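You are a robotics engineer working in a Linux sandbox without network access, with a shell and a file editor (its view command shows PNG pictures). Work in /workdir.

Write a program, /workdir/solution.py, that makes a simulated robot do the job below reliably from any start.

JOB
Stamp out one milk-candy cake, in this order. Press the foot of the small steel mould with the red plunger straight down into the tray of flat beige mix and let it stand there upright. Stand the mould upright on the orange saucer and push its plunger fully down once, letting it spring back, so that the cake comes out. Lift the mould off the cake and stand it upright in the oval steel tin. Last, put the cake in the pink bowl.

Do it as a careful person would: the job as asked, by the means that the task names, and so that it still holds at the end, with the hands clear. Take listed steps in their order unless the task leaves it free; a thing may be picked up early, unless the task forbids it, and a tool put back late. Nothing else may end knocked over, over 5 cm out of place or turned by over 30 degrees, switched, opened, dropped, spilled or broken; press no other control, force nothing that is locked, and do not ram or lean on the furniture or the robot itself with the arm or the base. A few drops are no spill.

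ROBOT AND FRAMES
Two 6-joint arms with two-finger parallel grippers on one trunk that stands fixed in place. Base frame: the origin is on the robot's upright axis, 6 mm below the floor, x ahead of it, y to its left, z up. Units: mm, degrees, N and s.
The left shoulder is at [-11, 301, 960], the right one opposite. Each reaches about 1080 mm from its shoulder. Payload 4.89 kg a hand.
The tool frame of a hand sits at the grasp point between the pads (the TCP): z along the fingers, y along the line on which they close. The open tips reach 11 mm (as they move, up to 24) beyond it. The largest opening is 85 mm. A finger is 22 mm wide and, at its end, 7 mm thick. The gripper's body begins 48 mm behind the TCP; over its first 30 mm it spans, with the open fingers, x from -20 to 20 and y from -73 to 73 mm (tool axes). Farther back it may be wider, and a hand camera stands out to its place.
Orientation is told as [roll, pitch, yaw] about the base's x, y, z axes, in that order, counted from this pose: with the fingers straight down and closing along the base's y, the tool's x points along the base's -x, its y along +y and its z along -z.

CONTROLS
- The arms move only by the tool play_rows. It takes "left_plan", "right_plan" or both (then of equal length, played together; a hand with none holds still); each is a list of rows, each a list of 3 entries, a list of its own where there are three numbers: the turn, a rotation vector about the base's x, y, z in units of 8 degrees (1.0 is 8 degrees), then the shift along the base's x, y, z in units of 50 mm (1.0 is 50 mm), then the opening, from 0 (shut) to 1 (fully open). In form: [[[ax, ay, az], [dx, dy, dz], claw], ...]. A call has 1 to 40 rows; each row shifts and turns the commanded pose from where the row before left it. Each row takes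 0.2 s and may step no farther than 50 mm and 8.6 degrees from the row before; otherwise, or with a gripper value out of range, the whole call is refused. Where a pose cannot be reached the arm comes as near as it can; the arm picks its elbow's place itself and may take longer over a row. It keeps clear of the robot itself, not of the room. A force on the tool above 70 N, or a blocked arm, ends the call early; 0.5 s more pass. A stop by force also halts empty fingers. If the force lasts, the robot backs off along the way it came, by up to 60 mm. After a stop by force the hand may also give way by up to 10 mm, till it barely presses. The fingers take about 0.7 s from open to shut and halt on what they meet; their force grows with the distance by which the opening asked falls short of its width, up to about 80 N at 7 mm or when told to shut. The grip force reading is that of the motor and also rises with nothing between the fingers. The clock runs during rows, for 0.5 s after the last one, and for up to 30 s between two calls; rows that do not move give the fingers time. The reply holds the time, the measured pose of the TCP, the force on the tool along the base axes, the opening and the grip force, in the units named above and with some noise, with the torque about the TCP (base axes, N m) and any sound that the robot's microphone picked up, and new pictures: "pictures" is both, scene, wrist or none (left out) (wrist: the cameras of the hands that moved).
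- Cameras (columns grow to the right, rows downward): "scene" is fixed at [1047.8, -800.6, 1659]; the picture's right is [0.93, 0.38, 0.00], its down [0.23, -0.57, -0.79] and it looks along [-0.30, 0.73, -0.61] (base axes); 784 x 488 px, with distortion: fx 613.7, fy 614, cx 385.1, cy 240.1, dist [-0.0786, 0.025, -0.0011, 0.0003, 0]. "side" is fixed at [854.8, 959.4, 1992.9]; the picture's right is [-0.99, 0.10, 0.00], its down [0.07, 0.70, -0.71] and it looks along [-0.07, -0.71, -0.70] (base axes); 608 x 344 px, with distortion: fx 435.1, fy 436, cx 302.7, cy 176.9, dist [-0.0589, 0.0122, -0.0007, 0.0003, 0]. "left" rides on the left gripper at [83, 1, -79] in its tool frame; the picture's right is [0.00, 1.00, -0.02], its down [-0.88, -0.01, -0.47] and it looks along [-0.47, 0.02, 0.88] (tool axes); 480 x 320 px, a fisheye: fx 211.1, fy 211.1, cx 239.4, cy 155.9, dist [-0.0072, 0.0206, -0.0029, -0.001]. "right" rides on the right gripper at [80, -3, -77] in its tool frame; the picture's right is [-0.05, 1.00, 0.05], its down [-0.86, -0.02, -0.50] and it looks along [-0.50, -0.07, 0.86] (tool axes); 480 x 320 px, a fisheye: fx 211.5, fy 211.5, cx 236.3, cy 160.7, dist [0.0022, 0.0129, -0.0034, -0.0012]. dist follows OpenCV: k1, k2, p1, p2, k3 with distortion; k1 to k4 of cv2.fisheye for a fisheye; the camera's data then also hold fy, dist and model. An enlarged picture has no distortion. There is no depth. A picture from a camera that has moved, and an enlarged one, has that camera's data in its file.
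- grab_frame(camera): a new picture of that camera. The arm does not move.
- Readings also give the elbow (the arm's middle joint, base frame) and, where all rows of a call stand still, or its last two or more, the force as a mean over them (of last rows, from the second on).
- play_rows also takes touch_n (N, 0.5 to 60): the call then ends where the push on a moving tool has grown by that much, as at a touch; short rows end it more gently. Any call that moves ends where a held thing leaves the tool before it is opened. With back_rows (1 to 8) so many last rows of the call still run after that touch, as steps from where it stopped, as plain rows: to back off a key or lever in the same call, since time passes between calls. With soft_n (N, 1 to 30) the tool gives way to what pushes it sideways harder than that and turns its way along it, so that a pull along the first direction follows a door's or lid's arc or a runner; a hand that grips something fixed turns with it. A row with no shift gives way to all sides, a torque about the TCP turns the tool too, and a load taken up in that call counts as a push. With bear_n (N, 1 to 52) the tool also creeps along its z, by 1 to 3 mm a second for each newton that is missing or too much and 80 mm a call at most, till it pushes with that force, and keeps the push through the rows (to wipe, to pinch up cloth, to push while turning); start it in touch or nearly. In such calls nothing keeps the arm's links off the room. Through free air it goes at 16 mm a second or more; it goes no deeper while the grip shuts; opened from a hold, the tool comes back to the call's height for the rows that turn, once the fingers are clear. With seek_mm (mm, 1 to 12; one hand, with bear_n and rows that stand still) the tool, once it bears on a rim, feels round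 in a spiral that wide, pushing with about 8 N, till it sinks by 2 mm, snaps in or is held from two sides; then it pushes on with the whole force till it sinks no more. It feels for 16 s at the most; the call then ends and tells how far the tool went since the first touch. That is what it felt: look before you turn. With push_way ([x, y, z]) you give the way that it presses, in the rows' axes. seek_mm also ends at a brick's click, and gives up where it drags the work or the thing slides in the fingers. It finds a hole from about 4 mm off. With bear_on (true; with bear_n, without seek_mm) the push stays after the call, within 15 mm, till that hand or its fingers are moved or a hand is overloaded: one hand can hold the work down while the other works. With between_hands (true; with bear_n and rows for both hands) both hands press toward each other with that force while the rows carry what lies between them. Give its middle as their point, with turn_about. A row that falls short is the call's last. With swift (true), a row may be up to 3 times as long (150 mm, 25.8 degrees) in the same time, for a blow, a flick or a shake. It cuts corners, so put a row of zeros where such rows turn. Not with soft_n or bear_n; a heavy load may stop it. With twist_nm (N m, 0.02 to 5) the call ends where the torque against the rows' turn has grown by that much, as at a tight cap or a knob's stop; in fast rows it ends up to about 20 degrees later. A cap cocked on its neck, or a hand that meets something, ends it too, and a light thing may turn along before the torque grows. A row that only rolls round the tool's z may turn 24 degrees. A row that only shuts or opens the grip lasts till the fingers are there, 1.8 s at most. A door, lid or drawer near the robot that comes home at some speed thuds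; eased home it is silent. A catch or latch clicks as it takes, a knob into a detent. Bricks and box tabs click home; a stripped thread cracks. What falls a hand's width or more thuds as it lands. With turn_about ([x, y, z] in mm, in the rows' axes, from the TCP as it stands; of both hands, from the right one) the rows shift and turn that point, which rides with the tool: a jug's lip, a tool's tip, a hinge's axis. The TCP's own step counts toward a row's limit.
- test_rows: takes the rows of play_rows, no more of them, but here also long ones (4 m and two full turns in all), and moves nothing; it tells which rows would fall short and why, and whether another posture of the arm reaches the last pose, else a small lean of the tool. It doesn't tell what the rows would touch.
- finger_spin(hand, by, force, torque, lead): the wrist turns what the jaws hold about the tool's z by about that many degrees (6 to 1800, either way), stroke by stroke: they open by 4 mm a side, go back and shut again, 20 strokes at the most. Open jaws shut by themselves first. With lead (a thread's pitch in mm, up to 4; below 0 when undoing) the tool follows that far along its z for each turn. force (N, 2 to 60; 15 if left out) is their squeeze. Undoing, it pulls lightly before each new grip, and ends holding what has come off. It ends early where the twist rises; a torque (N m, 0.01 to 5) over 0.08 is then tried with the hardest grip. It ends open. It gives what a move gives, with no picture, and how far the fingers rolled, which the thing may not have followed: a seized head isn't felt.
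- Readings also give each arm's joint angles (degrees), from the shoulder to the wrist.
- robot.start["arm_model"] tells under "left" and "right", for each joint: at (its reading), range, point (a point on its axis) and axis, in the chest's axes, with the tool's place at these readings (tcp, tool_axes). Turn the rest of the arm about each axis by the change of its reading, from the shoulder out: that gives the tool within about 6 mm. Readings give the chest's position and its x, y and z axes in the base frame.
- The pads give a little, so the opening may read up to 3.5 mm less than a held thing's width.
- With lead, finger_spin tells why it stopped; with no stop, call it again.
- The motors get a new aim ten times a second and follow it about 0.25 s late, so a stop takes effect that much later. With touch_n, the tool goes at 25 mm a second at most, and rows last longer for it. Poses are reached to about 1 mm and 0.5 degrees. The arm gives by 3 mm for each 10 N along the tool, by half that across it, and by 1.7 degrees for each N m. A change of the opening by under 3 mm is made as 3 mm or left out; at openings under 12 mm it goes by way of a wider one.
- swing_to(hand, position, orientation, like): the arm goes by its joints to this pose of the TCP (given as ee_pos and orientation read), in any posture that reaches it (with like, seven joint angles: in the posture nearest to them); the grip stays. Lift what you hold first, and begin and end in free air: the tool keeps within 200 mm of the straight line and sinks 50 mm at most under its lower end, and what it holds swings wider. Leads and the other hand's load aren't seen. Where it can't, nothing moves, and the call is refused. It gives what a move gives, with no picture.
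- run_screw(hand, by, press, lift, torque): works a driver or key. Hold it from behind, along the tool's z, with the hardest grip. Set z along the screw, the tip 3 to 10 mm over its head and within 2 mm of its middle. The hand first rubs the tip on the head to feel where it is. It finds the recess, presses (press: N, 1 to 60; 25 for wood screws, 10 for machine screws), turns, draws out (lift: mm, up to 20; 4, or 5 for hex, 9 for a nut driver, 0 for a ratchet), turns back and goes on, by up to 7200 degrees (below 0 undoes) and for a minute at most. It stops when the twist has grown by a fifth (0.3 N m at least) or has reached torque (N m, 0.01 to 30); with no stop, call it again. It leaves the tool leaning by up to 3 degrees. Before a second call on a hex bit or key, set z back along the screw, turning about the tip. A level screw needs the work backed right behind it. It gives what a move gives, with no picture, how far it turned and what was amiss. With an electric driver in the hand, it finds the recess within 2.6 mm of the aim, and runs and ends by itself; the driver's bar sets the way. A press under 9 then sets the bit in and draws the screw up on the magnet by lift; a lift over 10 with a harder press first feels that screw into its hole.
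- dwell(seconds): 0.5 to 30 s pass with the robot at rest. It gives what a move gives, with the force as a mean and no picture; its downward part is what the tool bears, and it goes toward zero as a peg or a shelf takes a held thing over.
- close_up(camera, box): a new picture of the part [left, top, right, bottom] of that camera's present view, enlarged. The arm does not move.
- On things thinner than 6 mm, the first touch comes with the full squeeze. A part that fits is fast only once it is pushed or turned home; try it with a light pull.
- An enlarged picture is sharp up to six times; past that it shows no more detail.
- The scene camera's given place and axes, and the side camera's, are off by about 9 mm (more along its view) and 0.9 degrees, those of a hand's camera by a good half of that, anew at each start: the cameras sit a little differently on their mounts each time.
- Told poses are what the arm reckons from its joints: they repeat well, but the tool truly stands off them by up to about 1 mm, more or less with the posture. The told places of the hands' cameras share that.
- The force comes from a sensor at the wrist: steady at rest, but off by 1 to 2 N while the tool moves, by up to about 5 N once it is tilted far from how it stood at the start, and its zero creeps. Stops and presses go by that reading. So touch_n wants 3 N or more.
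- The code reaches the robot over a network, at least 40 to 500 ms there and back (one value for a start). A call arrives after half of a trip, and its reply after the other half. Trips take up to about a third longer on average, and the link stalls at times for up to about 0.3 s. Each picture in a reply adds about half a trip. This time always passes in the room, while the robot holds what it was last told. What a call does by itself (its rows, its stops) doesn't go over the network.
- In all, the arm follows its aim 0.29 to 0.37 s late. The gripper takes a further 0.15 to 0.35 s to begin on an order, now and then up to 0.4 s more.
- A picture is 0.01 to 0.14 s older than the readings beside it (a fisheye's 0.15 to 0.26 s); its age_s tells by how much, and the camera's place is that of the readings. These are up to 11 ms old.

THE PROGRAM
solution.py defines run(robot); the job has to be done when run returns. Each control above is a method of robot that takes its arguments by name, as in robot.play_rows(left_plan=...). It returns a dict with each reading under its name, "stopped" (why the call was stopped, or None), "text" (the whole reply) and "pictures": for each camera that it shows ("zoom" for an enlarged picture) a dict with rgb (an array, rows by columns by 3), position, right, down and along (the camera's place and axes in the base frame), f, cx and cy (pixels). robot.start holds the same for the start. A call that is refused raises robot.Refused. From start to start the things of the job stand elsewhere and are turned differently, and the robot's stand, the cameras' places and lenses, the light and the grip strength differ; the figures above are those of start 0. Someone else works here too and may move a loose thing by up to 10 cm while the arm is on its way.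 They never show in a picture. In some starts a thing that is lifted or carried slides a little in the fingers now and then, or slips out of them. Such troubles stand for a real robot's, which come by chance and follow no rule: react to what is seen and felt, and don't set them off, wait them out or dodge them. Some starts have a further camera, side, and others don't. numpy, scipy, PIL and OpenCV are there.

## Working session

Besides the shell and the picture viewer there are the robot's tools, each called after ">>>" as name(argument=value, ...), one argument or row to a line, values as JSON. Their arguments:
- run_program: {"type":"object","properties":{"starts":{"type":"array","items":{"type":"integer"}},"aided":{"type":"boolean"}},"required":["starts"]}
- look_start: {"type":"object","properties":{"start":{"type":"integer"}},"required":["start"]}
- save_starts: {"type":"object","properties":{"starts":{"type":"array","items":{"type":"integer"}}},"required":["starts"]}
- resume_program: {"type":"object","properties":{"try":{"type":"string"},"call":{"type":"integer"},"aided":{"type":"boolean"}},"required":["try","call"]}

Start 0 reads:
time: 0.0
left_ee_pos: [380.9, 72.3, 1260.5]
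left_orientation: [0.1, 0.0, -0.1]
left_force: [0.0, 0.0, 0.0]
left_torque: [0.0, 0.0, 0.0]
left_gripper_width: 85.1
left_gripper_force: 0.1
left_joint angles: [30.9, -2.6, 0.0, 75.1, 72.4, 90.0, 30.8]
left_elbow: [38.9, 424.1, 1385.1]
right_ee_pos: [468.6, -308.0, 1230.5]
right_orientation: [0.0, 0.0, 0.0]
right_force: [0.0, 0.0, 0.0]
right_torque: [0.0, 0.0, 0.0]
right_gripper_width: 85.1
right_gripper_force: 0.1
right_joint angles: [-3.1, -10.7, 0.0, 86.7, 76.0, 90.0, -3.1]
right_elbow: [-18.1, -408.9, 1378.1]
chest position: [0.2, 0.0, 960.2]
chest axes: [[1.0, 0.0002, 0.0], [-0.0002, 1.0, 0.0], [0.0, 0.0, 1.0]]
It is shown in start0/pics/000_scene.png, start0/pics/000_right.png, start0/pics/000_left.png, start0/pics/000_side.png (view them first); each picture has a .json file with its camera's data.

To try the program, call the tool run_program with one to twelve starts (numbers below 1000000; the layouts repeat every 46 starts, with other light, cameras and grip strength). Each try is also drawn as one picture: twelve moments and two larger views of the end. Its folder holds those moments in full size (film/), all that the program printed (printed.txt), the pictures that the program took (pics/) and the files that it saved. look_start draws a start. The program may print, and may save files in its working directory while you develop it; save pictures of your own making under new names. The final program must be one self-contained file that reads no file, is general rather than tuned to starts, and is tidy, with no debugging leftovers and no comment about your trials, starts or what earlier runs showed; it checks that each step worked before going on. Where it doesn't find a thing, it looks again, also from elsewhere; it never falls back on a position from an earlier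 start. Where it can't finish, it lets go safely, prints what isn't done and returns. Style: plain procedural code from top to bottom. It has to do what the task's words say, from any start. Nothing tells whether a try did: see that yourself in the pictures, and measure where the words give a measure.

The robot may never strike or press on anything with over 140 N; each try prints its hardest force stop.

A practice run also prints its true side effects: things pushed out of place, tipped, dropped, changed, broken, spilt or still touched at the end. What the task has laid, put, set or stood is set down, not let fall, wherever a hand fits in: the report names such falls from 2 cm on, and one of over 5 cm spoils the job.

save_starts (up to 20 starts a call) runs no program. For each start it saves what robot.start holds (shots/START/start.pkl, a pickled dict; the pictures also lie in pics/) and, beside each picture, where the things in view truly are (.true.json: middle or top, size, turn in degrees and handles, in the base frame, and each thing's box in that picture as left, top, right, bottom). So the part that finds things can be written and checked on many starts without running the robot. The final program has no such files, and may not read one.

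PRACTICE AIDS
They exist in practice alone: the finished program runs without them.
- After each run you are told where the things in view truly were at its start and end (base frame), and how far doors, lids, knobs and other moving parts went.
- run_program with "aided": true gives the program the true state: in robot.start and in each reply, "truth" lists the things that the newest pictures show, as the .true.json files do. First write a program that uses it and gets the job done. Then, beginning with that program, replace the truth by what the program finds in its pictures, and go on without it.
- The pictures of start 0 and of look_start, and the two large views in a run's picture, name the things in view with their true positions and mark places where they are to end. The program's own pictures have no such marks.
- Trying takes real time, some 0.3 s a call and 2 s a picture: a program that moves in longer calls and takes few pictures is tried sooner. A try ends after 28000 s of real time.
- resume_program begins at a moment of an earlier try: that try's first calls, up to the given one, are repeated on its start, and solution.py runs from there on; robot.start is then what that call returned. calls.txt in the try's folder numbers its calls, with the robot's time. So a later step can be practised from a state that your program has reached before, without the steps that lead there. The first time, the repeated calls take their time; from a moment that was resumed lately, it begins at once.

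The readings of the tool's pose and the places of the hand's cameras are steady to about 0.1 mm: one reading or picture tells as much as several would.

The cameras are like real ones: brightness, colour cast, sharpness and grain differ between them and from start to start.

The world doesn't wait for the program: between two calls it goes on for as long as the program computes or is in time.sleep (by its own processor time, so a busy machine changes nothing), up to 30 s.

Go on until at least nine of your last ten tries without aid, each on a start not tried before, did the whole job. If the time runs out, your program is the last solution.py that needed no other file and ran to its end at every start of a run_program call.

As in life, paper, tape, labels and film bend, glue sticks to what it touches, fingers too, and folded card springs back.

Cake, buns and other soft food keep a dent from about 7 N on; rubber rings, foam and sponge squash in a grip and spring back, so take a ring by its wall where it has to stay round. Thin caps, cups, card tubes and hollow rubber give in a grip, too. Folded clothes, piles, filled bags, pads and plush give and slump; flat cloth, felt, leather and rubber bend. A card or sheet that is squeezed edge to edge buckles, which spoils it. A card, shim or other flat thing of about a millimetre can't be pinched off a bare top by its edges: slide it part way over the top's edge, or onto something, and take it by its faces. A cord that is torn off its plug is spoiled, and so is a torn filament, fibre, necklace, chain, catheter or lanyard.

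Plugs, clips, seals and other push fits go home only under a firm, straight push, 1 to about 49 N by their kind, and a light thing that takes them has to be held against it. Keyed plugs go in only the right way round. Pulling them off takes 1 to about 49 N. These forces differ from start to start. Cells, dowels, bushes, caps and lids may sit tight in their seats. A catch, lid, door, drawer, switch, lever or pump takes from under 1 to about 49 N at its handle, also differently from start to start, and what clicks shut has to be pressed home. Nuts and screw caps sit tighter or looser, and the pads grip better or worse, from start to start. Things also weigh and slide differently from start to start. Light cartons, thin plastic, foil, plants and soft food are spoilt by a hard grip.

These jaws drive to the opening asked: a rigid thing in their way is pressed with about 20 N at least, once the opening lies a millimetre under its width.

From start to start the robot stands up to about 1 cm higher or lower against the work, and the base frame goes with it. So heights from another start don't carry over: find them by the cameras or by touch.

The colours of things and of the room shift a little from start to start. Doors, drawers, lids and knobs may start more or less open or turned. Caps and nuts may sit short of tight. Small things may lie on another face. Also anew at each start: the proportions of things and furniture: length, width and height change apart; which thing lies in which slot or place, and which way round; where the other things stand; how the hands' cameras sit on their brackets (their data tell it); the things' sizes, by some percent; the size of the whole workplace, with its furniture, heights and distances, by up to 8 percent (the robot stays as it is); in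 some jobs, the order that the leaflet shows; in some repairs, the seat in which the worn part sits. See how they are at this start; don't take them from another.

```bash
cd /workdir; ls -laR . | head -60; for f in start0/pics/*.json; do echo $f; cat $f; echo; done; nproc; free -g; python3 -V; pip list 2>/dev/null | head -50
```

```text
.:
total 16
drwxr-xr-x  4 agent agent 4096 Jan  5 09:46 .
drwxr-xr-x 22 root  root  4096 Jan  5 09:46 ..
drwxr-xr-x  2 agent agent 4096 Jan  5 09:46 pics
drwxr-xr-x  3 agent agent 4096 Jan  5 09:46 start0

./pics:
total 8
drwxr-xr-x 2 agent agent 4096 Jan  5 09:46 .
drwxr-xr-x 4 agent agent 4096 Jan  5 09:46 ..

./start0:
total 12
drwxr-xr-x 3 agent agent 4096 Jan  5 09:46 .
drwxr-xr-x 4 agent agent 4096 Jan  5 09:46 ..
drwxr-xr-x 2 agent agent 4096 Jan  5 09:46 pics

./start0/pics:
total 1320
drwxr-xr-x 2 agent agent   4096 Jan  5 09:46 .
drwxr-xr-x 3 agent agent   4096 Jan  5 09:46 ..
-rw-r--r-- 1 agent agent    271 Jan  1  1970 000_left.json
-rw-r--r-- 1 agent agent 228363 Jan  1  1970 000_left.png
-rw-r--r-- 1 agent agent    275 Jan  1  1970 000_right.json
-rw-r--r-- 1 agent agent 220352 Jan  1  1970 000_right.png
-rw-r--r-- 1 agent agent    272 Jan  1  1970 000_scene.json
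-rw-r--r-- 1 agent agent 539950 Jan  1  1970 000_scene.png
-rw-r--r-- 1 agent agent    271 Jan  1  1970 000_side.json
-rw-r--r-- 1 agent agent 332072 Jan  1  1970 000_side.png
start0/pics/000_left.json
{"position": [297.6, 72.6, 1339.8], "right": [0.0014, 0.9998, 0.0214], "down": [0.8843, -0.0112, 0.4668], "along": [0.467, 0.0182, -0.8841], "f": 211.1, "cx": 239.4, "cy": 155.9, "fy": 211.1, "dist": [-0.0072, 0.0206, -0.0029, -0.001], "model": "fisheye", "age_s": 0.246}
start0/pics/000_right.json
{"position": [388.7, -311.6, 1307.1], "right": [0.0515, 0.9975, -0.0484], "down": [0.8636, -0.0202, 0.504], "along": [0.5017, -0.0677, -0.8624], "f": 211.5, "cx": 236.3, "cy": 160.7, "fy": 211.5, "dist": [0.0022, 0.0129, -0.0034, -0.0012], "model": "fisheye", "age_s": 0.217}
start0/pics/000_scene.json
{"position": [1047.8, -800.6, 1659.0], "right": [0.927, 0.3751, 0.0], "down": [0.229, -0.5659, -0.792], "along": [-0.2971, 0.7342, -0.6105], "f": 613.7, "cx": 385.1, "cy": 240.1, "fy": 614.0, "dist": [-0.0786, 0.025, -0.0011, 0.0003, 0], "model": "radial", "age_s": 0.117}
start0/pics/000_side.json
{"position": [854.8, 959.4, 1992.9], "right": [-0.995, 0.1003, 0.0], "down": [0.0702, 0.696, -0.7146], "along": [-0.0717, -0.711, -0.6996], "f": 435.1, "cx": 302.7, "cy": 176.9, "fy": 436.0, "dist": [-0.0589, 0.0122, -0.0007, 0.0003, 0], "model": "radial", "age_s": 0.11}
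2
               total        used        free      shared  buff/cache   available
Mem:               3           0           3           0           0           3
Swap:              0           0           0
Python 3.13.15
```

View /workdir/start0/pics/000_scene.png

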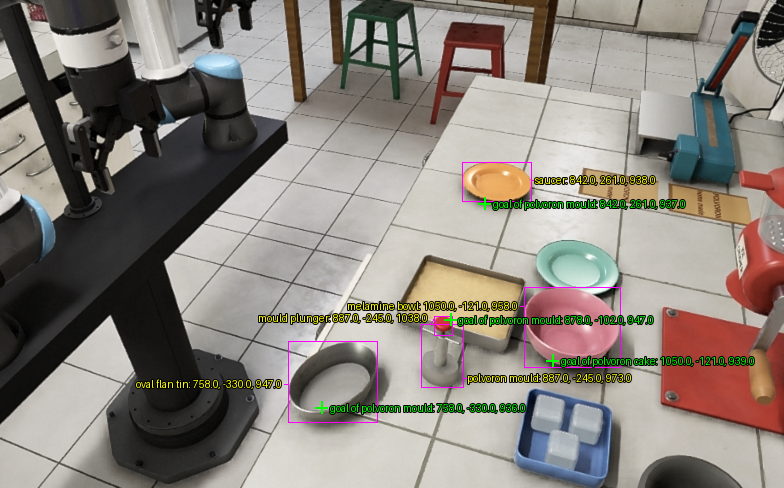

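View /workdir/start0/pics/000_right.png

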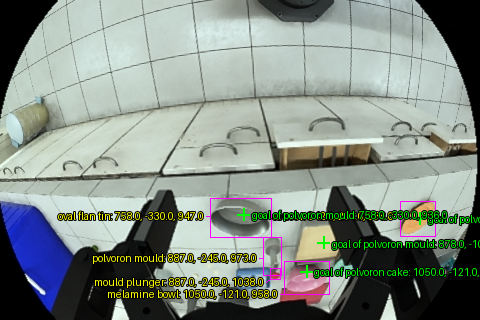

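View /workdir/start0/pics/000_left.png

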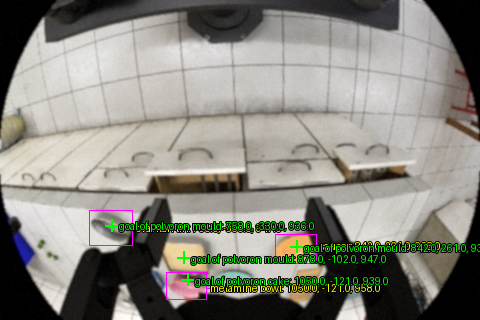

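View /workdir/start0/pics/000_side.png

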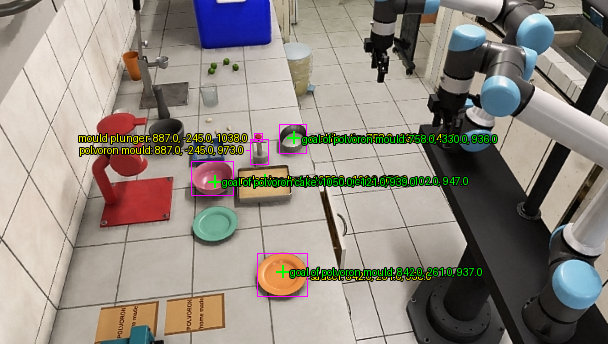

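>>> save_starts(
  starts=[0,1,2,3,4,5,6,7,8,9,10,11,12,13,14,15,16,17,18,19],
)

```text
shots/0: start.pkl, pics/000_scene.true.json, pics/000_right.true.json, pics/000_left.true.json, pics/000_side.true.json
shots/1: start.pkl, pics/000_scene.true.json, pics/000_right.true.json, pics/000_left.true.json, pics/000_side.true.json
shots/2: start.pkl, pics/000_scene.true.json, pics/000_right.true.json, pics/000_left.true.json, pics/000_side.true.json
shots/3: start.pkl, pics/000_scene.true.json, pics/000_right.true.json, pics/000_left.true.json, pics/000_side.true.json
shots/4: start.pkl, pics/000_scene.true.json, pics/000_right.true.json, pics/000_left.true.json, pics/000_side.true.json
shots/5: start.pkl, pics/000_scene.true.json, pics/000_right.true.json, pics/000_left.true.json, pics/000_side.true.json
shots/6: start.pkl, pics/000_scene.true.json, pics/000_right.true.json, pics/000_left.true.json, pics/000_side.true.json
shots/7: start.pkl, pics/000_scene.true.json, pics/000_right.true.json, pics/000_left.true.json, pics/000_side.true.json
shots/8: start.pkl, pics/000_scene.true.json, pics/000_right.true.json, pics/000_left.true.json, pics/000_side.true.json
shots/9: start.pkl, pics/000_scene.true.json, pics/000_right.true.json, pics/000_left.true.json, pics/000_side.true.json
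shots/10: start.pkl, pics/000_scene.true.json, pics/000_right.true.json, pics/000_left.true.json, pics/000_side.true.json
shots/11: start.pkl, pics/000_scene.true.json, pics/000_right.true.json, pics/000_left.true.json, pics/000_side.true.json
shots/12: start.pkl, pics/000_scene.true.json, pics/000_right.true.json, pics/000_left.true.json, pics/000_side.true.json
shots/13: start.pkl, pics/000_scene.true.json, pics/000_right.true.json, pics/000_left.true.json, pics/000_side.true.json
shots/14: start.pkl, pics/000_scene.true.json, pics/000_right.true.json, pics/000_left.true.json, pics/000_side.true.json
shots/15: start.pkl, pics/000_scene.true.json, pics/000_right.true.json, pics/000_left.true.json, pics/000_side.true.json
shots/16: start.pkl, pics/000_scene.true.json, pics/000_right.true.json, pics/000_left.true.json, pics/000_side.true.json
shots/17: start.pkl, pics/000_scene.true.json, pics/000_right.true.json, pics/000_left.true.json, pics/000_side.true.json
shots/18: start.pkl, pics/000_scene.true.json, pics/000_right.true.json, pics/000_left.true.json, pics/000_side.true.json
shots/19: start.pkl, pics/000_scene.true.json, pics/000_right.true.json, pics/000_left.true.json, pics/000_side.true.json
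```

```bash
cd /workdir; ls shots/0 shots/0/pics; cat shots/0/pics/000_scene.true.json; echo; python3 -c "
import pickle
d=pickle.load(open('shots/0/start.pkl','rb'))
for k,v in d.items():
    if k=='pictures':
        for c,p in v.items(): print(c,{a:(b if a!='rgb' else b.shape) for a,b in p.items()})
    else: print(k,':',v)
"; python3 -c "
import cv2, scipy, numpy, PIL; print(cv2.__version__, scipy.__version__, numpy.__version__, PIL.__version__)
import matplotlib"
```

```text
shots/0:
pics
start.pkl

shots/0/pics:
000_left.json
000_left.png
000_left.true.json
000_right.json
000_right.png
000_right.true.json
000_scene.json
000_scene.png
000_scene.true.json
000_side.json
000_side.png
000_side.true.json
{"time_s": 0.0, "things": [{"name": "polvoron mould", "centre": [887.0, -245.0, 973.0], "size": [59.0, 43.0, 90.0], "yaw": 172.0, "tilt": 0, "foot_top_z": [928.0, 1018.0], "box": [421, 324, 463, 387]}, {"name": "polvoron mix", "top": [878.0, -102.0, 947.0], "size": [127.0, 105.0], "yaw": -180.0}, {"name": "saucer", "centre": [842.0, 261.0, 938.0], "size": [143.0, 143.0, 18.0], "yaw": 79.0, "tilt": 0, "foot_top_z": [928.0, 947.0], "box": [462, 162, 531, 201]}, {"name": "mould plunger", "centre": [887.0, -245.0, 1038.0], "handles": [[887.0, -245.0, 1042.0]], "moves": "slides", "axis": [0.0, 0.0, -1.0], "now": -0.0, "shut_open": [0.0, 13.0], "box": [434, 316, 452, 335]}, {"name": "oval flan tin", "centre": [758.0, -330.0, 947.0], "size": [144.0, 94.0, 38.0], "yaw": -111.0, "tilt": 0, "foot_top_z": [928.0, 966.0], "box": [288, 341, 377, 422]}, {"name": "melamine bowl", "centre": [1050.0, -121.0, 958.0], "size": [139.0, 136.0, 59.0], "yaw": -169.0, "tilt": 0, "foot_top_z": [928.0, 987.0], "box": [524, 287, 620, 367]}]}
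stopped : None
text : time: 0.0
left_ee_pos: [380.9, 72.3, 1260.5]
left_orientation: [0.1, 0.0, -0.1]
left_force: [0.0, 0.0, 0.0]
left_torque: [0.0, 0.0, 0.0]
left_gripper_width: 85.1
left_gripper_force: 0.1
left_joint angles: [30.9, -2.6, 0.0, 75.1, 72.4, 90.0, 30.8]
left_elbow: [38.9, 424.1, 1385.1]
right_ee_pos: [468.6, -308.0, 1230.5]
right_orientation: [0.0, 0.0, 0.0]
right_force: [0.0, 0.0, 0.0]
right_torque: [0.0, 0.0, 0.0]
right_gripper_width: 85.1
right_gripper_force: 0.1
right_joint angles: [-3.1, -10.7, 0.0, 86.7, 76.0, 90.0, -3.1]
right_elbow: [-18.1, -408.9, 1378.1]
chest position: [0.2, 0.0, 960.2]
chest axes: [[1.0, 0.0002, 0.0], [-0.0002, 1.0, 0.0], [0.0, 0.0, 1.0]]
time : 0.0
left_ee_pos : [380.9, 72.3, 1260.5]
left_orientation : [0.1, 0.0, -0.1]
left_force : [0.0, 0.0, 0.0]
left_torque : [0.0, 0.0, 0.0]
left_gripper_width : 85.1
left_gripper_force : 0.1
left_joint angles : [30.9, -2.6, 0.0, 75.1, 72.4, 90.0, 30.8]
left_elbow : [38.9, 424.1, 1385.1]
right_ee_pos : [468.6, -308.0, 1230.5]
right_orientation : [0.0, 0.0, 0.0]
right_force : [0.0, 0.0, 0.0]
right_torque : [0.0, 0.0, 0.0]
right_gripper_width : 85.1
right_gripper_force : 0.1
right_joint angles : [-3.1, -10.7, 0.0, 86.7, 76.0, 90.0, -3.1]
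right_elbow : [-18.1, -408.9, 1378.1]
chest position : [0.2, 0.0, 960.2]
chest axes : [[1.0, 0.0002, 0.0], [-0.0002, 1.0, 0.0], [0.0, 0.0, 1.0]]
scene {'position': array([1047.8, -800.6, 1659. ]), 'right': array([0.927 , 0.3751, 0.    ]), 'down': array([ 0.229 , -0.5659, -0.792 ]), 'along': array([-0.2971,  0.7342, -0.6105]), 'f': 613.7, 'cx': 385.1, 'cy': 240.1, 'fy': 614.0, 'dist': array([-0.0786,  0.025 , -0.0011,  0.0003,  0.    ]), 'model': 'radial', 'age_s': 0.117, 'rgb': (488, 784, 3)}
right {'position': array([ 388.7, -311.6, 1307.1]), 'right': array([ 0.0515,  0.9975, -0.0484]), 'down': array([ 0.8636, -0.0202,  0.504 ]), 'along': array([ 0.5017, -0.0677, -0.8624]), 'f': 211.5, 'cx': 236.3, 'cy': 160.7, 'fy': 211.5, 'dist': array([ 0.0022,  0.0129, -0.0034, -0.0012]), 'model': 'fisheye', 'age_s': 0.217, 'rgb': (320, 480, 3)}
left {'position': array([ 297.6,   72.6, 1339.8]), 'right': array([0.0014, 0.9998, 0.0214]), 'down': array([ 0.8843, -0.0112,  0.4668]), 'along': array([ 0.467 ,  0.0182, -0.8841]), 'f': 211.1, 'cx': 239.4, 'cy': 155.9, 'fy': 211.1, 'dist': array([-0.0072,  0.0206, -0.0029, -0.001 ]), 'model': 'fisheye', 'age_s': 0.246, 'rgb': (320, 480, 3)}
side {'position': array([ 854.8,  959.4, 1992.9]), 'right': array([-0.995 ,  0.1003,  0.    ]), 'down': array([ 0.0702,  0.696 , -0.7146]), 'along': array([-0.0717, -0.711 , -0.6996]), 'f': 435.1, 'cx': 302.7, 'cy': 176.9, 'fy': 436.0, 'dist': array([-0.0589,  0.0122, -0.0007,  0.0003,  0.    ]), 'model': 'radial', 'age_s': 0.11, 'rgb': (344, 608, 3)}
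arm_model : {'left': {'at': [30.88, -2.65, 0.0, 75.09, 72.39, 90.04, 30.77], 'range': [[-170.0, 170.0], [-95.0, 112.0], [0.0, 0.0], [2.0, 164.0], [-66.0, 273.0], [-170.0, 170.0], [-175.0, 175.0]], 'point': [[60.0, 420.0, 0.0], [-10.8, 301.6, 0.0], [-10.8, 301.6, 0.0], [39.6, 424.1, 424.5], [360.3, 232.3, 542.8], [295.1, 123.3, 542.8], [380.9, 72.1, 442.7]], 'axis': [[0.0, 0.0, -1.0], [0.5132, 0.8583, 0.0], [0.0, 0.0, 0.0], [0.5132, 0.8583, 0.0], [-0.5132, -0.8583, 0.0], [0.8583, -0.5132, -0.0009], [0.0004, -0.001, 1.0]], 'slides': [False, False, False, False, False, False, False], 'tcp': [380.9, 72.2, 300.7], 'tool_axes': [[-1.0, 0.0018, 0.0004], [0.0018, 1.0, 0.001], [-0.0004, 0.001, -1.0]]}, 'right': {'at': [-3.09, -10.67, 0.0, 86.66, 76.01, 90.02, -3.1], 'range': [[-170.0, 170.0], [-95.0, 112.0], [0.0, 0.0], [2.0, 164.0], [-66.0, 273.0], [-170.0, 170.0], [-175.0, 175.0]], 'point': [[60.0, -420.0, 0.0], [67.4, -282.2, 0.0], [67.4, -282.2, 0.0], [-18.2, -408.8, 417.7], [361.6, -429.3, 512.5], [368.5, -302.4, 512.5], [468.3, -307.9, 412.5]], 'axis': [[0.0, 0.0, 1.0], [0.0539, 0.9985, 0.0], [0.0, 0.0, 0.0], [0.0539, 0.9985, 0.0], [-0.0539, -0.9985, 0.0], [-0.9985, 0.0539, -0.0002], [0.0001, -0.0004, -1.0]], 'slides': [False, False, False, False, False, False, False], 'tcp': [468.4, -307.9, 270.5], 'tool_axes': [[-1.0, -0.0003, -0.0001], [-0.0003, 1.0, -0.0004], [0.0001, -0.0004, -1.0]]}}
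4.12.0 1.16.1 2.3.5 12.3.0Traceback (most recent call last):
  File "<string>", line 3, in <module>
    import matplotlib
ModuleNotFoundError: No module named 'matplotlib'
```

>>> save_starts(
  starts=[20,21,22,23,24,25,26,27,28,29,30,31,32,33],
)

```text
shots/20: start.pkl, pics/000_scene.true.json, pics/000_right.true.json, pics/000_left.true.json, pics/000_side.true.json
shots/21: start.pkl, pics/000_scene.true.json, pics/000_right.true.json, pics/000_left.true.json, pics/000_side.true.json
shots/22: start.pkl, pics/000_scene.true.json, pics/000_right.true.json, pics/000_left.true.json, pics/000_side.true.json
shots/23: start.pkl, pics/000_scene.true.json, pics/000_right.true.json, pics/000_left.true.json, pics/000_side.true.json
shots/24: start.pkl, pics/000_scene.true.json, pics/000_right.true.json, pics/000_left.true.json, pics/000_side.true.json
shots/25: start.pkl, pics/000_scene.true.json, pics/000_right.true.json, pics/000_left.true.json, pics/000_side.true.json
shots/26: start.pkl, pics/000_scene.true.json, pics/000_right.true.json, pics/000_left.true.json, pics/000_side.true.json
shots/27: start.pkl, pics/000_scene.true.json, pics/000_right.true.json, pics/000_left.true.json, pics/000_side.true.json
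shots/28: start.pkl, pics/000_scene.true.json, pics/000_right.true.json, pics/000_left.true.json, pics/000_side.true.json
shots/29: start.pkl, pics/000_scene.true.json, pics/000_right.true.json, pics/000_left.true.json, pics/000_side.true.json
shots/30: start.pkl, pics/000_scene.true.json, pics/000_right.true.json, pics/000_left.true.json, pics/000_side.true.json
shots/31: start.pkl, pics/000_scene.true.json, pics/000_right.true.json, pics/000_left.true.json, pics/000_side.true.json
shots/32: start.pkl, pics/000_scene.true.json, pics/000_right.true.json, pics/000_left.true.json, pics/000_side.true.json
shots/33: start.pkl, pics/000_scene.true.json, pics/000_right.true.json, pics/000_left.true.json, pics/000_side.true.json
```

```bash
cd /workdir; cat > tab.py <<'E'
import json,glob,pickle,os
for s in sorted(int(x) for x in os.listdir('shots')):
    th={}
    for f in glob.glob(f'shots/{s}/pics/*.true.json'):
        for t in json.load(open(f))['things']: th[t['name']]=t
    d=pickle.load(open(f'shots/{s}/start.pkl','rb'))
    print(s,list(d['pictures']), d['pictures']['scene']['position'], d['pictures']['scene']['rgb'].shape, d['pictures']['scene']['f'], d['left_ee_pos'], d['right_ee_pos'])
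    for n,t in th.items():
        print('    ',n,t.get('centre',t.get('top')),t.get('size'),t.get('yaw'),t.get('foot_top_z'),t.get('handles',''),t.get('shut_open',''))
E
python3 tab.py | head -150
```

```text
0 ['scene', 'right', 'left', 'side'] [1047.8 -800.6 1659. ] (488, 784, 3) 613.7 [380.9, 72.3, 1260.5] [468.6, -308.0, 1230.5]
     polvoron mould [887.0, -245.0, 973.0] [59.0, 43.0, 90.0] 172.0 [928.0, 1018.0]  
     polvoron mix [878.0, -102.0, 947.0] [127.0, 105.0] -180.0 None  
     saucer [842.0, 261.0, 938.0] [143.0, 143.0, 18.0] 79.0 [928.0, 947.0]  
     mould plunger [887.0, -245.0, 1038.0] None None None [[887.0, -245.0, 1042.0]] [0.0, 13.0]
     oval flan tin [758.0, -330.0, 947.0] [144.0, 94.0, 38.0] -111.0 [928.0, 966.0]  
     melamine bowl [1050.0, -121.0, 958.0] [139.0, 136.0, 59.0] -169.0 [928.0, 987.0]  
1 ['scene', 'right', 'left', 'side'] [1005.4  785.1 1530. ] (488, 784, 3) 474.2 [509.9, 233.9, 1205.9] [503.9, -245.2, 1136.0]
     polvoron mould [604.0, -120.0, 859.0] [52.0, 37.0, 79.0] 163.0 [819.0, 898.0]  
     polvoron mix [754.0, 121.0, 835.0] [111.0, 93.0] 174.0 None  
     saucer [781.0, 411.0, 827.0] [124.0, 124.0, 16.0] -95.0 [819.0, 836.0]  
     mould plunger [604.0, -120.0, 915.0] None None None [[604.0, -120.0, 919.0]] [0.0, 11.0]
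     oval flan tin [675.0, -376.0, 836.0] [127.0, 83.0, 33.0] -149.0 [819.0, 852.0]  
     melamine bowl [899.0, 70.0, 845.0] [123.0, 120.0, 52.0] -168.0 [819.0, 871.0]  
     garlic clove [827.0, -272.0, 825.0] [29.0, 15.0, 12.0] -34.0 [819.0, 831.0]  
2 ['scene', 'right', 'left', 'side'] [ 706.5 -608.1 1738.1] (488, 784, 3) 459.5 [433.9, 192.3, 1271.7] [429.9, -200.1, 1260.2]
     polvoron mould [674.0, -44.0, 991.0] [60.0, 43.0, 91.0] -126.0 [945.0, 1037.0]  
     polvoron mix [814.0, 1.0, 964.0] [129.0, 107.0] 174.0 None  
     saucer [791.0, 453.0, 955.0] [140.0, 140.0, 19.0] -22.0 [945.0, 964.0]  
     mould plunger [674.0, -44.0, 1057.0] None None None [[674.0, -44.0, 1061.0]] [0.0, 13.0]
     oval flan tin [796.0, -230.0, 965.0] [146.0, 96.0, 38.0] 40.0 [945.0, 984.0]  
     melamine bowl [991.0, -4.0, 975.0] [142.0, 138.0, 60.0] 170.0 [945.0, 1005.0]  
3 ['scene', 'right', 'left', 'side'] [ 635.2 -884.9 1921.3] (488, 784, 3) 644.5 [325.0, 211.5, 1309.7] [366.9, -125.4, 1269.5]
     polvoron mould [761.0, -18.0, 973.0] [59.0, 42.0, 89.0] -8.0 [928.0, 1018.0]  
     polvoron mix [749.0, 203.0, 946.0] [126.0, 105.0] 173.0 None  
     saucer [862.0, 568.0, 937.0] [150.0, 150.0, 18.0] 128.0 [928.0, 946.0]  
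     mould plunger [761.0, -18.0, 1037.0] None None None [[761.0, -18.0, 1041.0]] [0.0, 13.0]
     oval flan tin [735.0, -233.0, 947.0] [143.0, 94.0, 37.0] -10.0 [928.0, 966.0]  
     melamine bowl [911.0, 146.0, 958.0] [139.0, 135.0, 59.0] 171.0 [928.0, 987.0]  
4 ['scene', 'right', 'left', 'side'] [ 745.9  691.9 1867.1] (488, 784, 3) 455.4 [436.1, 186.2, 1234.6] [514.6, -221.9, 1218.3]
     polvoron mould [809.0, -47.0, 962.0] [59.0, 43.0, 90.0] -118.0 [917.0, 1007.0]  
     polvoron mix [746.0, 145.0, 936.0] [127.0, 106.0] 172.0 None  
     saucer [675.0, 444.0, 927.0] [147.0, 147.0, 18.0] 153.0 [917.0, 936.0]  
     mould plunger [809.0, -47.0, 1027.0] None None None [[809.0, -47.0, 1031.0]] [0.0, 13.0]
     oval flan tin [810.0, -359.0, 936.0] [144.0, 95.0, 38.0] 119.0 [917.0, 955.0]  
     melamine bowl [915.0, 138.0, 947.0] [140.0, 136.0, 59.0] -174.0 [917.0, 976.0]  
     tray of polvoron mix [746.0, 145.0, 933.0] [180.0, 148.0, 32.0] 172.0 [917.0, 949.0]  
5 ['scene', 'right', 'left', 'side'] [ 754.1 -563.7 2009.5] (488, 784, 3) 655.6 [484.5, 403.7, 1255.9] [414.8, -519.9, 1192.0]
     polvoron mould [943.0, 20.0, 963.0] [59.0, 43.0, 90.0] 26.0 [918.0, 1008.0]  
     polvoron mix [631.0, 333.0, 937.0] [127.0, 106.0] -125.0 None  
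     saucer [677.0, 541.0, 928.0] [153.0, 153.0, 19.0] -140.0 [918.0, 938.0]  
     mould plunger [943.0, 20.0, 1028.0] None None None [[943.0, 20.0, 1032.0]] [0.0, 13.0]
     oval flan tin [1000.0, 142.0, 937.0] [144.0, 95.0, 38.0] 111.0 [918.0, 956.0]  
     melamine bowl [949.0, 530.0, 948.0] [140.0, 136.0, 59.0] 15.0 [918.0, 977.0]  
     tray of polvoron mix [631.0, 333.0, 934.0] [180.0, 148.0, 32.0] -125.0 [918.0, 950.0]  
6 ['scene', 'right', 'left', 'side'] [ 713.  -749.8 1754.8] (488, 784, 3) 446.7 [383.4, 61.2, 1264.0] [445.7, -340.5, 1276.9]
     polvoron mould [929.0, -421.0, 966.0] [59.0, 42.0, 89.0] -43.0 [921.0, 1010.0]  
     polvoron mix [775.0, -100.0, 939.0] [126.0, 105.0] -162.0 None  
     saucer [831.0, 276.0, 931.0] [155.0, 155.0, 20.0] -161.0 [921.0, 941.0]  
     mould plunger [929.0, -421.0, 1030.0] None None None [[929.0, -421.0, 1034.0]] [0.0, 13.0]
     oval flan tin [767.0, -397.0, 940.0] [143.0, 94.0, 37.0] -120.0 [921.0, 958.0]  
     melamine bowl [1017.0, -138.0, 950.0] [138.0, 135.0, 59.0] -99.0 [921.0, 980.0]  
7 ['scene', 'right', 'left', 'side'] [ 854.9  786.6 1584.9] (488, 784, 3) 422.5 [521.3, 206.5, 1147.4] [478.5, -291.5, 1229.4]
     polvoron mould [637.0, -203.0, 883.0] [54.0, 39.0, 82.0] 171.0 [842.0, 924.0]  
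     polvoron mix [691.0, 119.0, 859.0] [116.0, 97.0] -169.0 None  
     saucer [834.0, 248.0, 850.0] [143.0, 143.0, 17.0] -180.0 [842.0, 859.0]  
     mould plunger [637.0, -203.0, 942.0] None None None [[637.0, -203.0, 946.0]] [0.0, 12.0]
     oval flan tin [732.0, -327.0, 859.0] [132.0, 86.0, 34.0] 68.0 [842.0, 876.0]  
     melamine bowl [927.0, 81.0, 869.0] [127.0, 124.0, 54.0] -13.0 [842.0, 896.0]  
     tray of polvoron mix [691.0, 119.0, 856.0] [164.0, 135.0, 29.0] -169.0 [842.0, 871.0]  
8 ['scene', 'right', 'left', 'side'] [1239.8 -217.8 1716.8] (488, 784, 3) 462.7 [387.0, -32.4, 1243.0] [345.8, -441.6, 1314.8]
     polvoron mould [386.0, -984.0, 975.0] [59.0, 43.0, 90.0] 171.0 [930.0, 1020.0]  
     polvoron mix [606.0, -664.0, 949.0] [127.0, 106.0] 123.0 None  
     saucer [742.0, -279.0, 940.0] [148.0, 148.0, 18.0] 38.0 [930.0, 949.0]  
     mould plunger [386.0, -984.0, 1040.0] None None None [[386.0, -984.0, 1044.0]] [0.0, 13.0]
     oval flan tin [318.0, -864.0, 949.0] [144.0, 94.0, 38.0] -33.0 [930.0, 968.0]  
     melamine bowl [730.0, -827.0, 960.0] [139.0, 136.0, 59.0] 23.0 [930.0, 989.0]  
9 ['scene', 'right', 'left', 'side'] [ 366.8 -761.  1474.3] (488, 784, 3) 611.4 [613.7, 243.9, 1127.8] [512.9, -225.9, 1181.9]
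     polvoron mould [868.0, -70.0, 844.0] [52.0, 37.0, 79.0] -174.0 [805.0, 884.0]  
     polvoron mix [700.0, 201.0, 821.0] [111.0, 93.0] -170.0 None  
     saucer [839.0, 335.0, 813.0] [125.0, 125.0, 16.0] -174.0 [805.0, 821.0]  
     mould plunger [868.0, -70.0, 901.0] None None None [[868.0, -70.0, 905.0]] [0.0, 11.0]
     oval flan tin [781.0, -291.0, 821.0] [127.0, 83.0, 33.0] -121.0 [805.0, 838.0]  
     melamine bowl [925.0, 200.0, 831.0] [123.0, 120.0, 52.0] -111.0 [805.0, 857.0]  
     tray of polvoron mix [700.0, 201.0, 819.0] [158.0, 130.0, 28.0] -170.0 [805.0, 833.0]  
     ice block [828.0, 31.0, 825.0] [38.0, 38.0, 32.0] -170.0 [809.0, 841.0]  
     ice tub [824.0, 52.0, 819.0] [98.0, 98.0, 28.0] -170.0 [805.0, 833.0]  
10 ['scene', 'right', 'left', 'side'] [ 206.5 -705.5 1604.3] (488, 784, 3) 627.6 [449.0, 152.8, 1226.3] [352.4, -161.7, 1295.3]
     polvoron mould [780.0, -80.0, 967.0] [59.0, 42.0, 89.0] -126.0 [922.0, 1012.0]  
     polvoron mix [789.0, 45.0, 941.0] [126.0, 105.0] 176.0 None  
     saucer [733.0, 242.0, 932.0] [139.0, 139.0, 19.0] 66.0 [922.0, 941.0]  
     mould plunger [780.0, -80.0, 1031.0] None None None [[780.0, -80.0, 1035.0]] [0.0, 13.0]
     oval flan tin [736.0, -297.0, 941.0] [143.0, 94.0, 37.0] 22.0 [922.0, 960.0]  
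     melamine bowl [1000.0, 10.0, 952.0] [138.0, 135.0, 58.0] -156.0 [922.0, 981.0]  
11 ['scene', 'right', 'left', 'side'] [ 876.3 -445.6 1727.6] (488, 784, 3) 515.1 [501.0, 511.5, 1214.7] [474.3, 17.4, 1162.4]
     polvoron mould [783.0, 157.0, 891.0] [55.0, 39.0, 83.0] 133.0 [850.0, 933.0]  
     polvoron mix [707.0, 385.0, 867.0] [117.0, 97.0] -124.0 None  
     saucer [701.0, 593.0, 859.0] [134.0, 134.0, 18.0] -131.0 [850.0, 868.0]  
     mould plunger [783.0, 157.0, 951.0] None None None [[783.0, 157.0, 955.0]] [0.0, 12.0]
     oval flan tin [949.0, 46.0, 867.0] [133.0, 87.0, 35.0] -65.0 [850.0, 885.0]  
     melamine bowl [855.0, 529.0, 877.0] [129.0, 125.0, 54.0] 14.0 [850.0, 904.0]  
     tray of polvoron mix [707.0, 385.0, 865.0] [166.0, 136.0, 29.0] -124.0 [850.0, 879.0]  
12 ['scene', 'right', 'left', 'side'] [ 769.2  817.8 1617.6] (488, 784, 3) 448.5 [499.3, 255.3, 1241.4] [555.2, -265.2, 1164.7]
     polvoron mould [830.0, -83.0, 892.0] [54.0, 39.0, 82.0] -32.0 [851.0, 933.0]  
     polvoron mix [788.0, 97.0, 867.0] [116.0, 97.0] 167.0 None  
     saucer [680.0, 383.0, 859.0] [145.0, 145.0, 17.0] 154.0 [850.0, 868.0]  
     mould plunger [830.0, -83.0, 951.0] None None None [[830.0, -83.0, 955.0]] [0.0, 12.0]
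     oval flan tin [707.0, -149.0, 868.0] [132.0, 87.0, 34.0] 105.0 [850.0, 885.0]  
     melamine bowl [956.0, 92.0, 878.0] [128.0, 125.0, 54.0] -156.0 [850.0, 905.0]  
13 ['scene', 'right', 'left', 'side'] [ 966.4 -789.2 1952.1] (488, 784, 3) 566.1 [349.5, 167.9, 1306.6] [390.2, -582.6, 1250.8]
     polvoron mould [822.0, -152.0, 986.0] [60.0, 43.0, 91.0] 134.0 [940.0, 1031.0]  
     polvoron mix [904.0, 270.0, 959.0] [128.0, 107.0] 177.0 None  
     saucer [684.0, 364.0, 950.0] [146.0, 146.0, 19.0] 77.0 [940.0, 960.0]  
     mould plunger [822.0, -152.0, 1051.0] None None None [[822.0, -152.0, 1055.0]] [0.0, 13.0]
     oval flan tin [896.0, 39.0, 959.0] [146.0, 96.0, 38.0] -131.0 [940.0, 978.0]  
     melamine bowl [1083.0, 257.0, 970.0] [141.0, 138.0, 60.0] -158.0 [940.0, 1000.0]  
14 ['scene', 'right', 'left', 'side'] [ 874.1  981.6 1923.1] (488, 784, 3) 662.1 [439.4, 178.1, 1217.9] [628.1, -316.4, 1138.4]
     polvoron mould [640.0, -134.0, 877.0] [53.0, 38.0, 81.0] -6.0 [837.0, 918.0]  
     polvoron mix [734.0, 91.0, 853.0] [115.0, 95.0] 174.0 None  
     saucer [629.0, 302.0, 845.0] [128.0, 128.0, 18.0] 8.0 [837.0, 854.0]  
     mould plunger [640.0, -134.0, 935.0] None None None [[640.0, -134.0, 939.0]] [0.0, 11.0]
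     oval flan tin [771.0, -391.0, 854.0] [130.0, 85.0, 34.0] -74.0 [837.0, 871.0]  
     melamine bowl [897.0, 89.0, 863.0] [126.0, 123.0, 53.0] 167.0 [837.0, 890.0]  
     garlic clove [932.0, -274.0, 843.0] [27.0, 16.0, 13.0] -38.0 [837.0, 850.0]  
     drinking glass [911.0, -403.0, 875.0] [67.0, 63.0, 76.0] -143.0 [837.0, 913.0]  
15 ['scene', 'right', 'left', 'side'] [ 884.8 -391.4 1629.8] (488, 784, 3) 475.0 [463.1, 523.0, 1249.1] [387.7, -13.8, 1189.3]
     polvoron mould [705.0, 183.0, 900.0] [55.0, 39.0, 83.0] 120.0 [858.0, 941.0]  
     polvoron mix [678.0, 357.0, 875.0] [117.0, 98.0] -161.0 None  
     saucer [712.0, 783.0, 867.0] [148.0, 148.0, 17.0] 29.0 [858.0, 876.0]  
     mould plunger [705.0, 183.0, 959.0] None None None [[705.0, 183.0, 963.0]] [0.0, 12.0]
     oval flan tin [822.0, -2.0, 876.0] [133.0, 87.0, 35.0] 69.0 [858.0, 893.0]  
     melamine bowl [985.0, 380.0, 886.0] [129.0, 126.0, 55.0] 17.0 [858.0, 913.0]  
16 ['scene', 'right', 'left', 'side'] [  196.7 -1002.9  1565.6] (488, 784, 3) 576.1 [470.0, -63.1, 1131.7] [394.4, -571.6, 1212.7]
     polvoron mould [1020.0, -801.0, 870.0] [53.0, 38.0, 80.0] -108.0 [831.0, 910.0]  
     polvoron mix [896.0, -503.0, 847.0] [113.0, 94.0] -123.0 None  
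     saucer [604.0, -380.0, 839.0] [139.0, 139.0, 17.0] -19.0 [831.0, 847.0]  
     mould plunger [1020.0, -801.0, 928.0] None None None [[1020.0, -801.0, 931.0]] [0.0, 11.0]
     oval flan tin [1064.0, -684.0, 847.0] [128.0, 84.0, 33.0] 163.0 [831.0, 864.0]  
     melamine bowl [1033.0, -394.0, 857.0] [124.0, 121.0, 52.0] -123.0 [831.0, 883.0]  
     sealer arm [663.0, 123.0, 1015.0] None None None [[688.0, 100.0, 1087.0]] [0.0, 50.0]
     impulse sealer [666.0, 50.0, 873.0] [314.0, 178.0, 84.0] -43.0 [831.0, 915.0]  
     sealer time dial [735.0, -56.0, 866.0] None None None [[730.0, -61.0, 866.0]] [0.0, 240.0]
     lined paper pouch [747.0, -171.0, 831.0] None None None  
17 ['scene', 'right', 'left', 'side'] [ 676.1  484.4 1957.8] (488, 784, 3) 472.5 [376.3, 94.4, 1290.5] [499.5, -254.4, 1222.2]
     polvoron mould [724.0, -249.0, 959.0] [59.0, 42.0, 89.0] -153.0 [914.0, 1003.0]  
     polvoron mix [783.0, -6.0, 932.0] [126.0, 105.0] -166.0 None  
     saucer [852.0, 325.0, 924.0] [155.0, 155.0, 19.0] 15.0 [914.0, 933.0]  
     mould plunger [724.0, -249.0, 1023.0] None None None [[724.0, -249.0, 1027.0]] [0.0, 13.0]
     oval flan tin [801.0, -566.0, 933.0] [143.0, 94.0, 37.0] -130.0 [914.0, 951.0]  
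     melamine bowl [979.0, -45.0, 943.0] [138.0, 135.0, 59.0] 178.0 [914.0, 973.0]  
18 ['scene', 'right', 'left', 'side'] [ 844.4 -585.6 1616.4] (488, 784, 3) 448.1 [520.1, 208.1, 1119.1] [573.7, -174.3, 1090.7]
     polvoron mould [837.0, -123.0, 844.0] [52.0, 37.0, 78.0] -87.0 [805.0, 883.0]  
     polvoron mix [749.0, 166.0, 821.0] [111.0, 92.0] -163.0 None  
     saucer [661.0, 454.0, 813.0] [124.0, 124.0, 17.0] -114.0 [805.0, 822.0]  
     mould plunger [837.0, -123.0, 900.0] None None None [[837.0, -123.0, 904.0]] [0.0, 11.0]
     oval flan tin [693.0, -265.0, 821.0] [126.0, 82.0, 33.0] 41.0 [805.0, 838.0]  
     melamine bowl [938.0, 149.0, 831.0] [122.0, 119.0, 51.0] 166.0 [805.0, 856.0]  
     tray of polvoron mix [749.0, 166.0, 819.0] [157.0, 129.0, 28.0] -163.0 [805.0, 833.0]  
     ice block [880.0, -43.0, 825.0] [35.0, 35.0, 32.0] -128.0 [809.0, 841.0]  
     garlic clove [892.0, -229.0, 811.0] [26.0, 15.0, 12.0] -101.0 [805.0, 817.0]  
```

```bash
cd /workdir; cat > tab2.py <<'E'
import json,glob,pickle,os,numpy as np
for s in sorted(int(x) for x in os.listdir('shots')):
    th={}
    for f in glob.glob(f'shots/{s}/pics/*.true.json'):
        for t in json.load(open(f))['things']: th[t['name']]=t
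    d=pickle.load(open(f'shots/{s}/start.pkl','rb'))
    o=f"{s:3d} {'S' if 'side' in d['pictures'] else '-'} z{th['saucer']['foot_top_z'][0]:.0f} "
    for n in ['polvoron mould','polvoron mix','saucer','oval flan tin','melamine bowl']:
        t=th.get(n)
        if t is None: o+=' | none'; continue
        c=np.array(t.get('centre',t.get('top')))
        o+=f" | {n.split()[-1][:5]} {c[0]:5.0f},{c[1]:5.0f} L{np.hypot(c[0]-60,c[1]-420):5.0f} R{np.hypot(c[0]-60,c[1]+420):5.0f}"
    print(o)
E
python3 tab2.py
python3 - <<'E'
import cv2,numpy as np
for k in range(0,34,6):
    ims=[]
    for s in range(k,k+6):
        im=cv2.imread(f'shots/{s}/pics/000_scene.png')
        if im is None: im=np.zeros((488,784,3),np.uint8)
        cv2.putText(im,str(s),(10,30),0,1,(0,0,255),2)
        ims.append(im)
    cv2.imwrite(f'/tmp/m{k}.png',np.vstack([np.hstack(ims[i:i+2]) for i in (0,2,4)]))
E
```

```text
  0 S z928  | mould   887, -245 L 1061 R  845 | mix   878, -102 L  970 R  878 | sauce   842,  261 L  798 R 1037 | tin   758, -330 L 1025 R  704 | bowl  1050, -121 L 1128 R 1034
  1 S z819  | mould   604, -120 L  767 R  621 | mix   754,  121 L  756 R  880 | sauce   781,  411 L  721 R 1100 | tin   675, -376 L 1006 R  617 | bowl   899,   70 L  909 R  972
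  2 S z945  | mould   674,  -44 L  770 R  720 | mix   814,    1 L  863 R  864 | sauce   791,  453 L  732 R 1139 | tin   796, -230 L  982 R  760 | bowl   991,   -4 L 1023 R 1020
  3 S z928  | mould   761,  -18 L  827 R  808 | mix   749,  203 L  722 R  929 | sauce   862,  568 L  816 R 1273 | tin   735, -233 L  939 R  700 | bowl   911,  146 L  894 R 1022
  4 S z917  | mould   809,  -47 L  883 R  837 | mix   746,  145 L  739 R  889 | sauce   675,  444 L  615 R 1061 | tin   810, -359 L 1081 R  752 | bowl   915,  138 L  900 R 1021
  5 S z918  | mould   943,   20 L  969 R  987 | mix   631,  333 L  578 R  945 | sauce   677,  541 L  629 R 1142 | tin  1000,  142 L  980 R 1095 | bowl   949,  530 L  896 R 1301
  6 S z921  | mould   929, -421 L 1209 R  869 | mix   775, -100 L  884 R  783 | sauce   831,  276 L  784 R 1039 | tin   767, -397 L 1080 R  707 | bowl  1017, -138 L 1108 R  998
  7 S z842  | mould   637, -203 L  849 R  616 | mix   691,  119 L  699 R  830 | sauce   834,  248 L  793 R 1022 | tin   732, -327 L 1005 R  678 | bowl   927,   81 L  931 R 1001
  8 S z930  | mould   386, -984 L 1441 R  651 | mix   606, -664 L 1214 R  598 | sauce   742, -279 L  977 R  696 | tin   318, -864 L 1310 R  514 | bowl   730, -827 L 1416 R  784
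  9 S z805  | mould   868,  -70 L  945 R  881 | mix   700,  201 L  676 R  892 | sauce   839,  335 L  784 R 1085 | tin   781, -291 L 1013 R  732 | bowl   925,  200 L  893 R 1064
 10 S z922  | mould   780,  -80 L  877 R  796 | mix   789,   45 L  820 R  865 | sauce   733,  242 L  696 R  944 | tin   736, -297 L  985 R  687 | bowl  1000,   10 L 1026 R 1034
 11 S z850  | mould   783,  157 L  769 R  925 | mix   707,  385 L  648 R 1033 | sauce   701,  593 L  664 R 1199 | tin   949,   46 L  964 R 1004 | bowl   855,  529 L  802 R 1238
 12 S z850  | mould   830,  -83 L  920 R  841 | mix   788,   97 L  796 R  893 | sauce   680,  383 L  621 R 1014 | tin   707, -149 L  862 R  701 | bowl   956,   92 L  954 R 1032
 13 S z940  | mould   822, -152 L  953 R  808 | mix   904,  270 L  857 R 1090 | sauce   684,  364 L  627 R 1002 | tin   896,   39 L  919 R  954 | bowl  1083,  257 L 1036 R 1227
 14 S z837  | mould   640, -134 L  802 R  647 | mix   734,   91 L  750 R  846 | sauce   629,  302 L  581 R  919 | tin   771, -391 L 1079 R  712 | bowl   897,   89 L  900 R  980
 15 S z858  | mould   705,  183 L  687 R  883 | mix   678,  357 L  621 R  993 | sauce   712,  783 L  746 R 1368 | tin   822,   -2 L  871 R  869 | bowl   985,  380 L  926 R 1223
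 16 S z831  | mould  1020, -801 L 1553 R 1033 | mix   896, -503 L 1245 R  840 | sauce   604, -380 L  967 R  545 | tin  1064, -684 L 1492 R 1038 | bowl  1033, -394 L 1269 R  973
 17 S z914  | mould   724, -249 L  943 R  686 | mix   783,   -6 L  839 R  833 | sauce   852,  325 L  798 R 1087 | tin   801, -566 L 1233 R  755 | bowl   979,  -45 L 1030 R  993
 18 S z805  | mould   837, -123 L  948 R  832 | mix   749,  166 L  734 R  904 | sauce   661,  454 L  602 R 1061 | tin   693, -265 L  933 R  652 | bowl   938,  149 L  919 R 1046
 19 S z949  | mould   818,  473 L  760 R 1171 | mix   469,  708 L  500 R 1200 | sauce   191,  945 L  541 R 1371 | tin   867,  305 L  815 R 1085 | bowl   617,  820 L  686 R 1359
 20 S z939  | mould   819, -109 L  925 R  820 | mix   793,   60 L  817 R  876 | sauce   870,  423 L  810 R 1169 | tin   812, -345 L 1073 R  756 | bowl   970,   33 L  989 R 1017
 21 S z813  | mould   439,-1081 L 1548 R  762 | mix   454, -919 L 1396 R  636 | sauce   584, -772 L 1302 R  631 | tin   446,-1273 L 1736 R  936 | bowl   612, -919 L 1448 R  744
 22 S z849  | mould  1035,  187 L 1002 R 1149 | mix   751,  473 L  693 R 1129 | sauce   741,  683 L  730 R 1296 | tin   842,  262 L  798 R 1038 | bowl   857,  592 L  815 R 1288
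 23 S z809  | mould   318,-1143 L 1584 R  768 | mix   315, -943 L 1387 R  582 | sauce   403, -584 L 1061 R  380 | tin   286,-1439 L 1873 R 1044 | bowl   618,-1039 L 1562 R  833
 24 S z811  | mould   670, -171 L  849 R  659 | mix   653,   98 L  675 R  787 | sauce   797,  225 L  762 R  979 | tin   720, -288 L  968 R  673 | bowl   797,   72 L  815 R  886
 25 S z928  | mould   838, -165 L  973 R  819 | mix   851,   26 L  884 R  908 | sauce   822,  385 L  763 R 1108 | tin   792, -358 L 1068 R  735 | bowl  1012,  -25 L 1051 R 1031
 26 S z902  | mould   687, -132 L  835 R  690 | mix   715,  -13 L  785 R  771 | sauce   743,  312 L  691 R 1001 | tin   763, -371 L 1058 R  705 | bowl  1069,  136 L 1048 R 1152
 27 S z946  | mould   688, -365 L 1005 R  630 | mix   894, -128 L  998 R  884 | sauce   728,  128 L  729 R  864 | tin   749, -620 L 1248 R  717 | bowl  1077, -176 L 1179 R 1046
 28 S z949  | mould   669, -420 L 1038 R  609 | mix   779,   50 L  809 R  859 | sauce   743,  380 L  684 R 1052 | tin   860, -362 L 1119 R  802 | bowl   947,   15 L  975 R  988
 29 S z918  | mould   667, -445 L 1057 R  608 | mix   797,  -24 L  860 R  837 | sauce   766,  273 L  721 R  989 | tin   722, -224 L  924 R  690 | bowl   993,  -57 L 1048 R 1001
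 30 S z814  | mould   901, -124 L 1002 R  892 | mix   798,  157 L  783 R  937 | sauce   766,  318 L  713 R 1021 | tin   763, -345 L 1039 R  707 | bowl   951,  128 L  938 R 1046
 31 S z936  | mould   819,  361 L  761 R 1089 | mix   571,  672 L  570 R 1206 | sauce   255,  828 L  452 R 1263 | tin   637,  362 L  580 R  972 | bowl   738,  754 L  756 R 1356
 32 S z918  | mould   730,  -83 L  838 R  750 | mix   884,  136 L  872 R  994 | sauce   789,  356 L  732 R 1065 | tin   829, -305 L 1057 R  778 | bowl  1059,  104 L 1048 R 1128
 33 S z811  | mould   815, -196 L  974 R  788 | mix   751,  183 L  731 R  917 | sauce   663,  359 L  606 R  985 | tin   761,  -13 L  824 R  811 | bowl   969,  161 L  945 R 1079[ WARN:0@1.084] global loadsave.cpp:275 findDecoder imread_('shots/34/pics/000_scene.png'): can't open/read file: check file path/integrity
[ WARN:0@1.084] global loadsave.cpp:275 findDecoder imread_('shots/35/pics/000_scene.png'): can't open/read file: check file path/integrity
```

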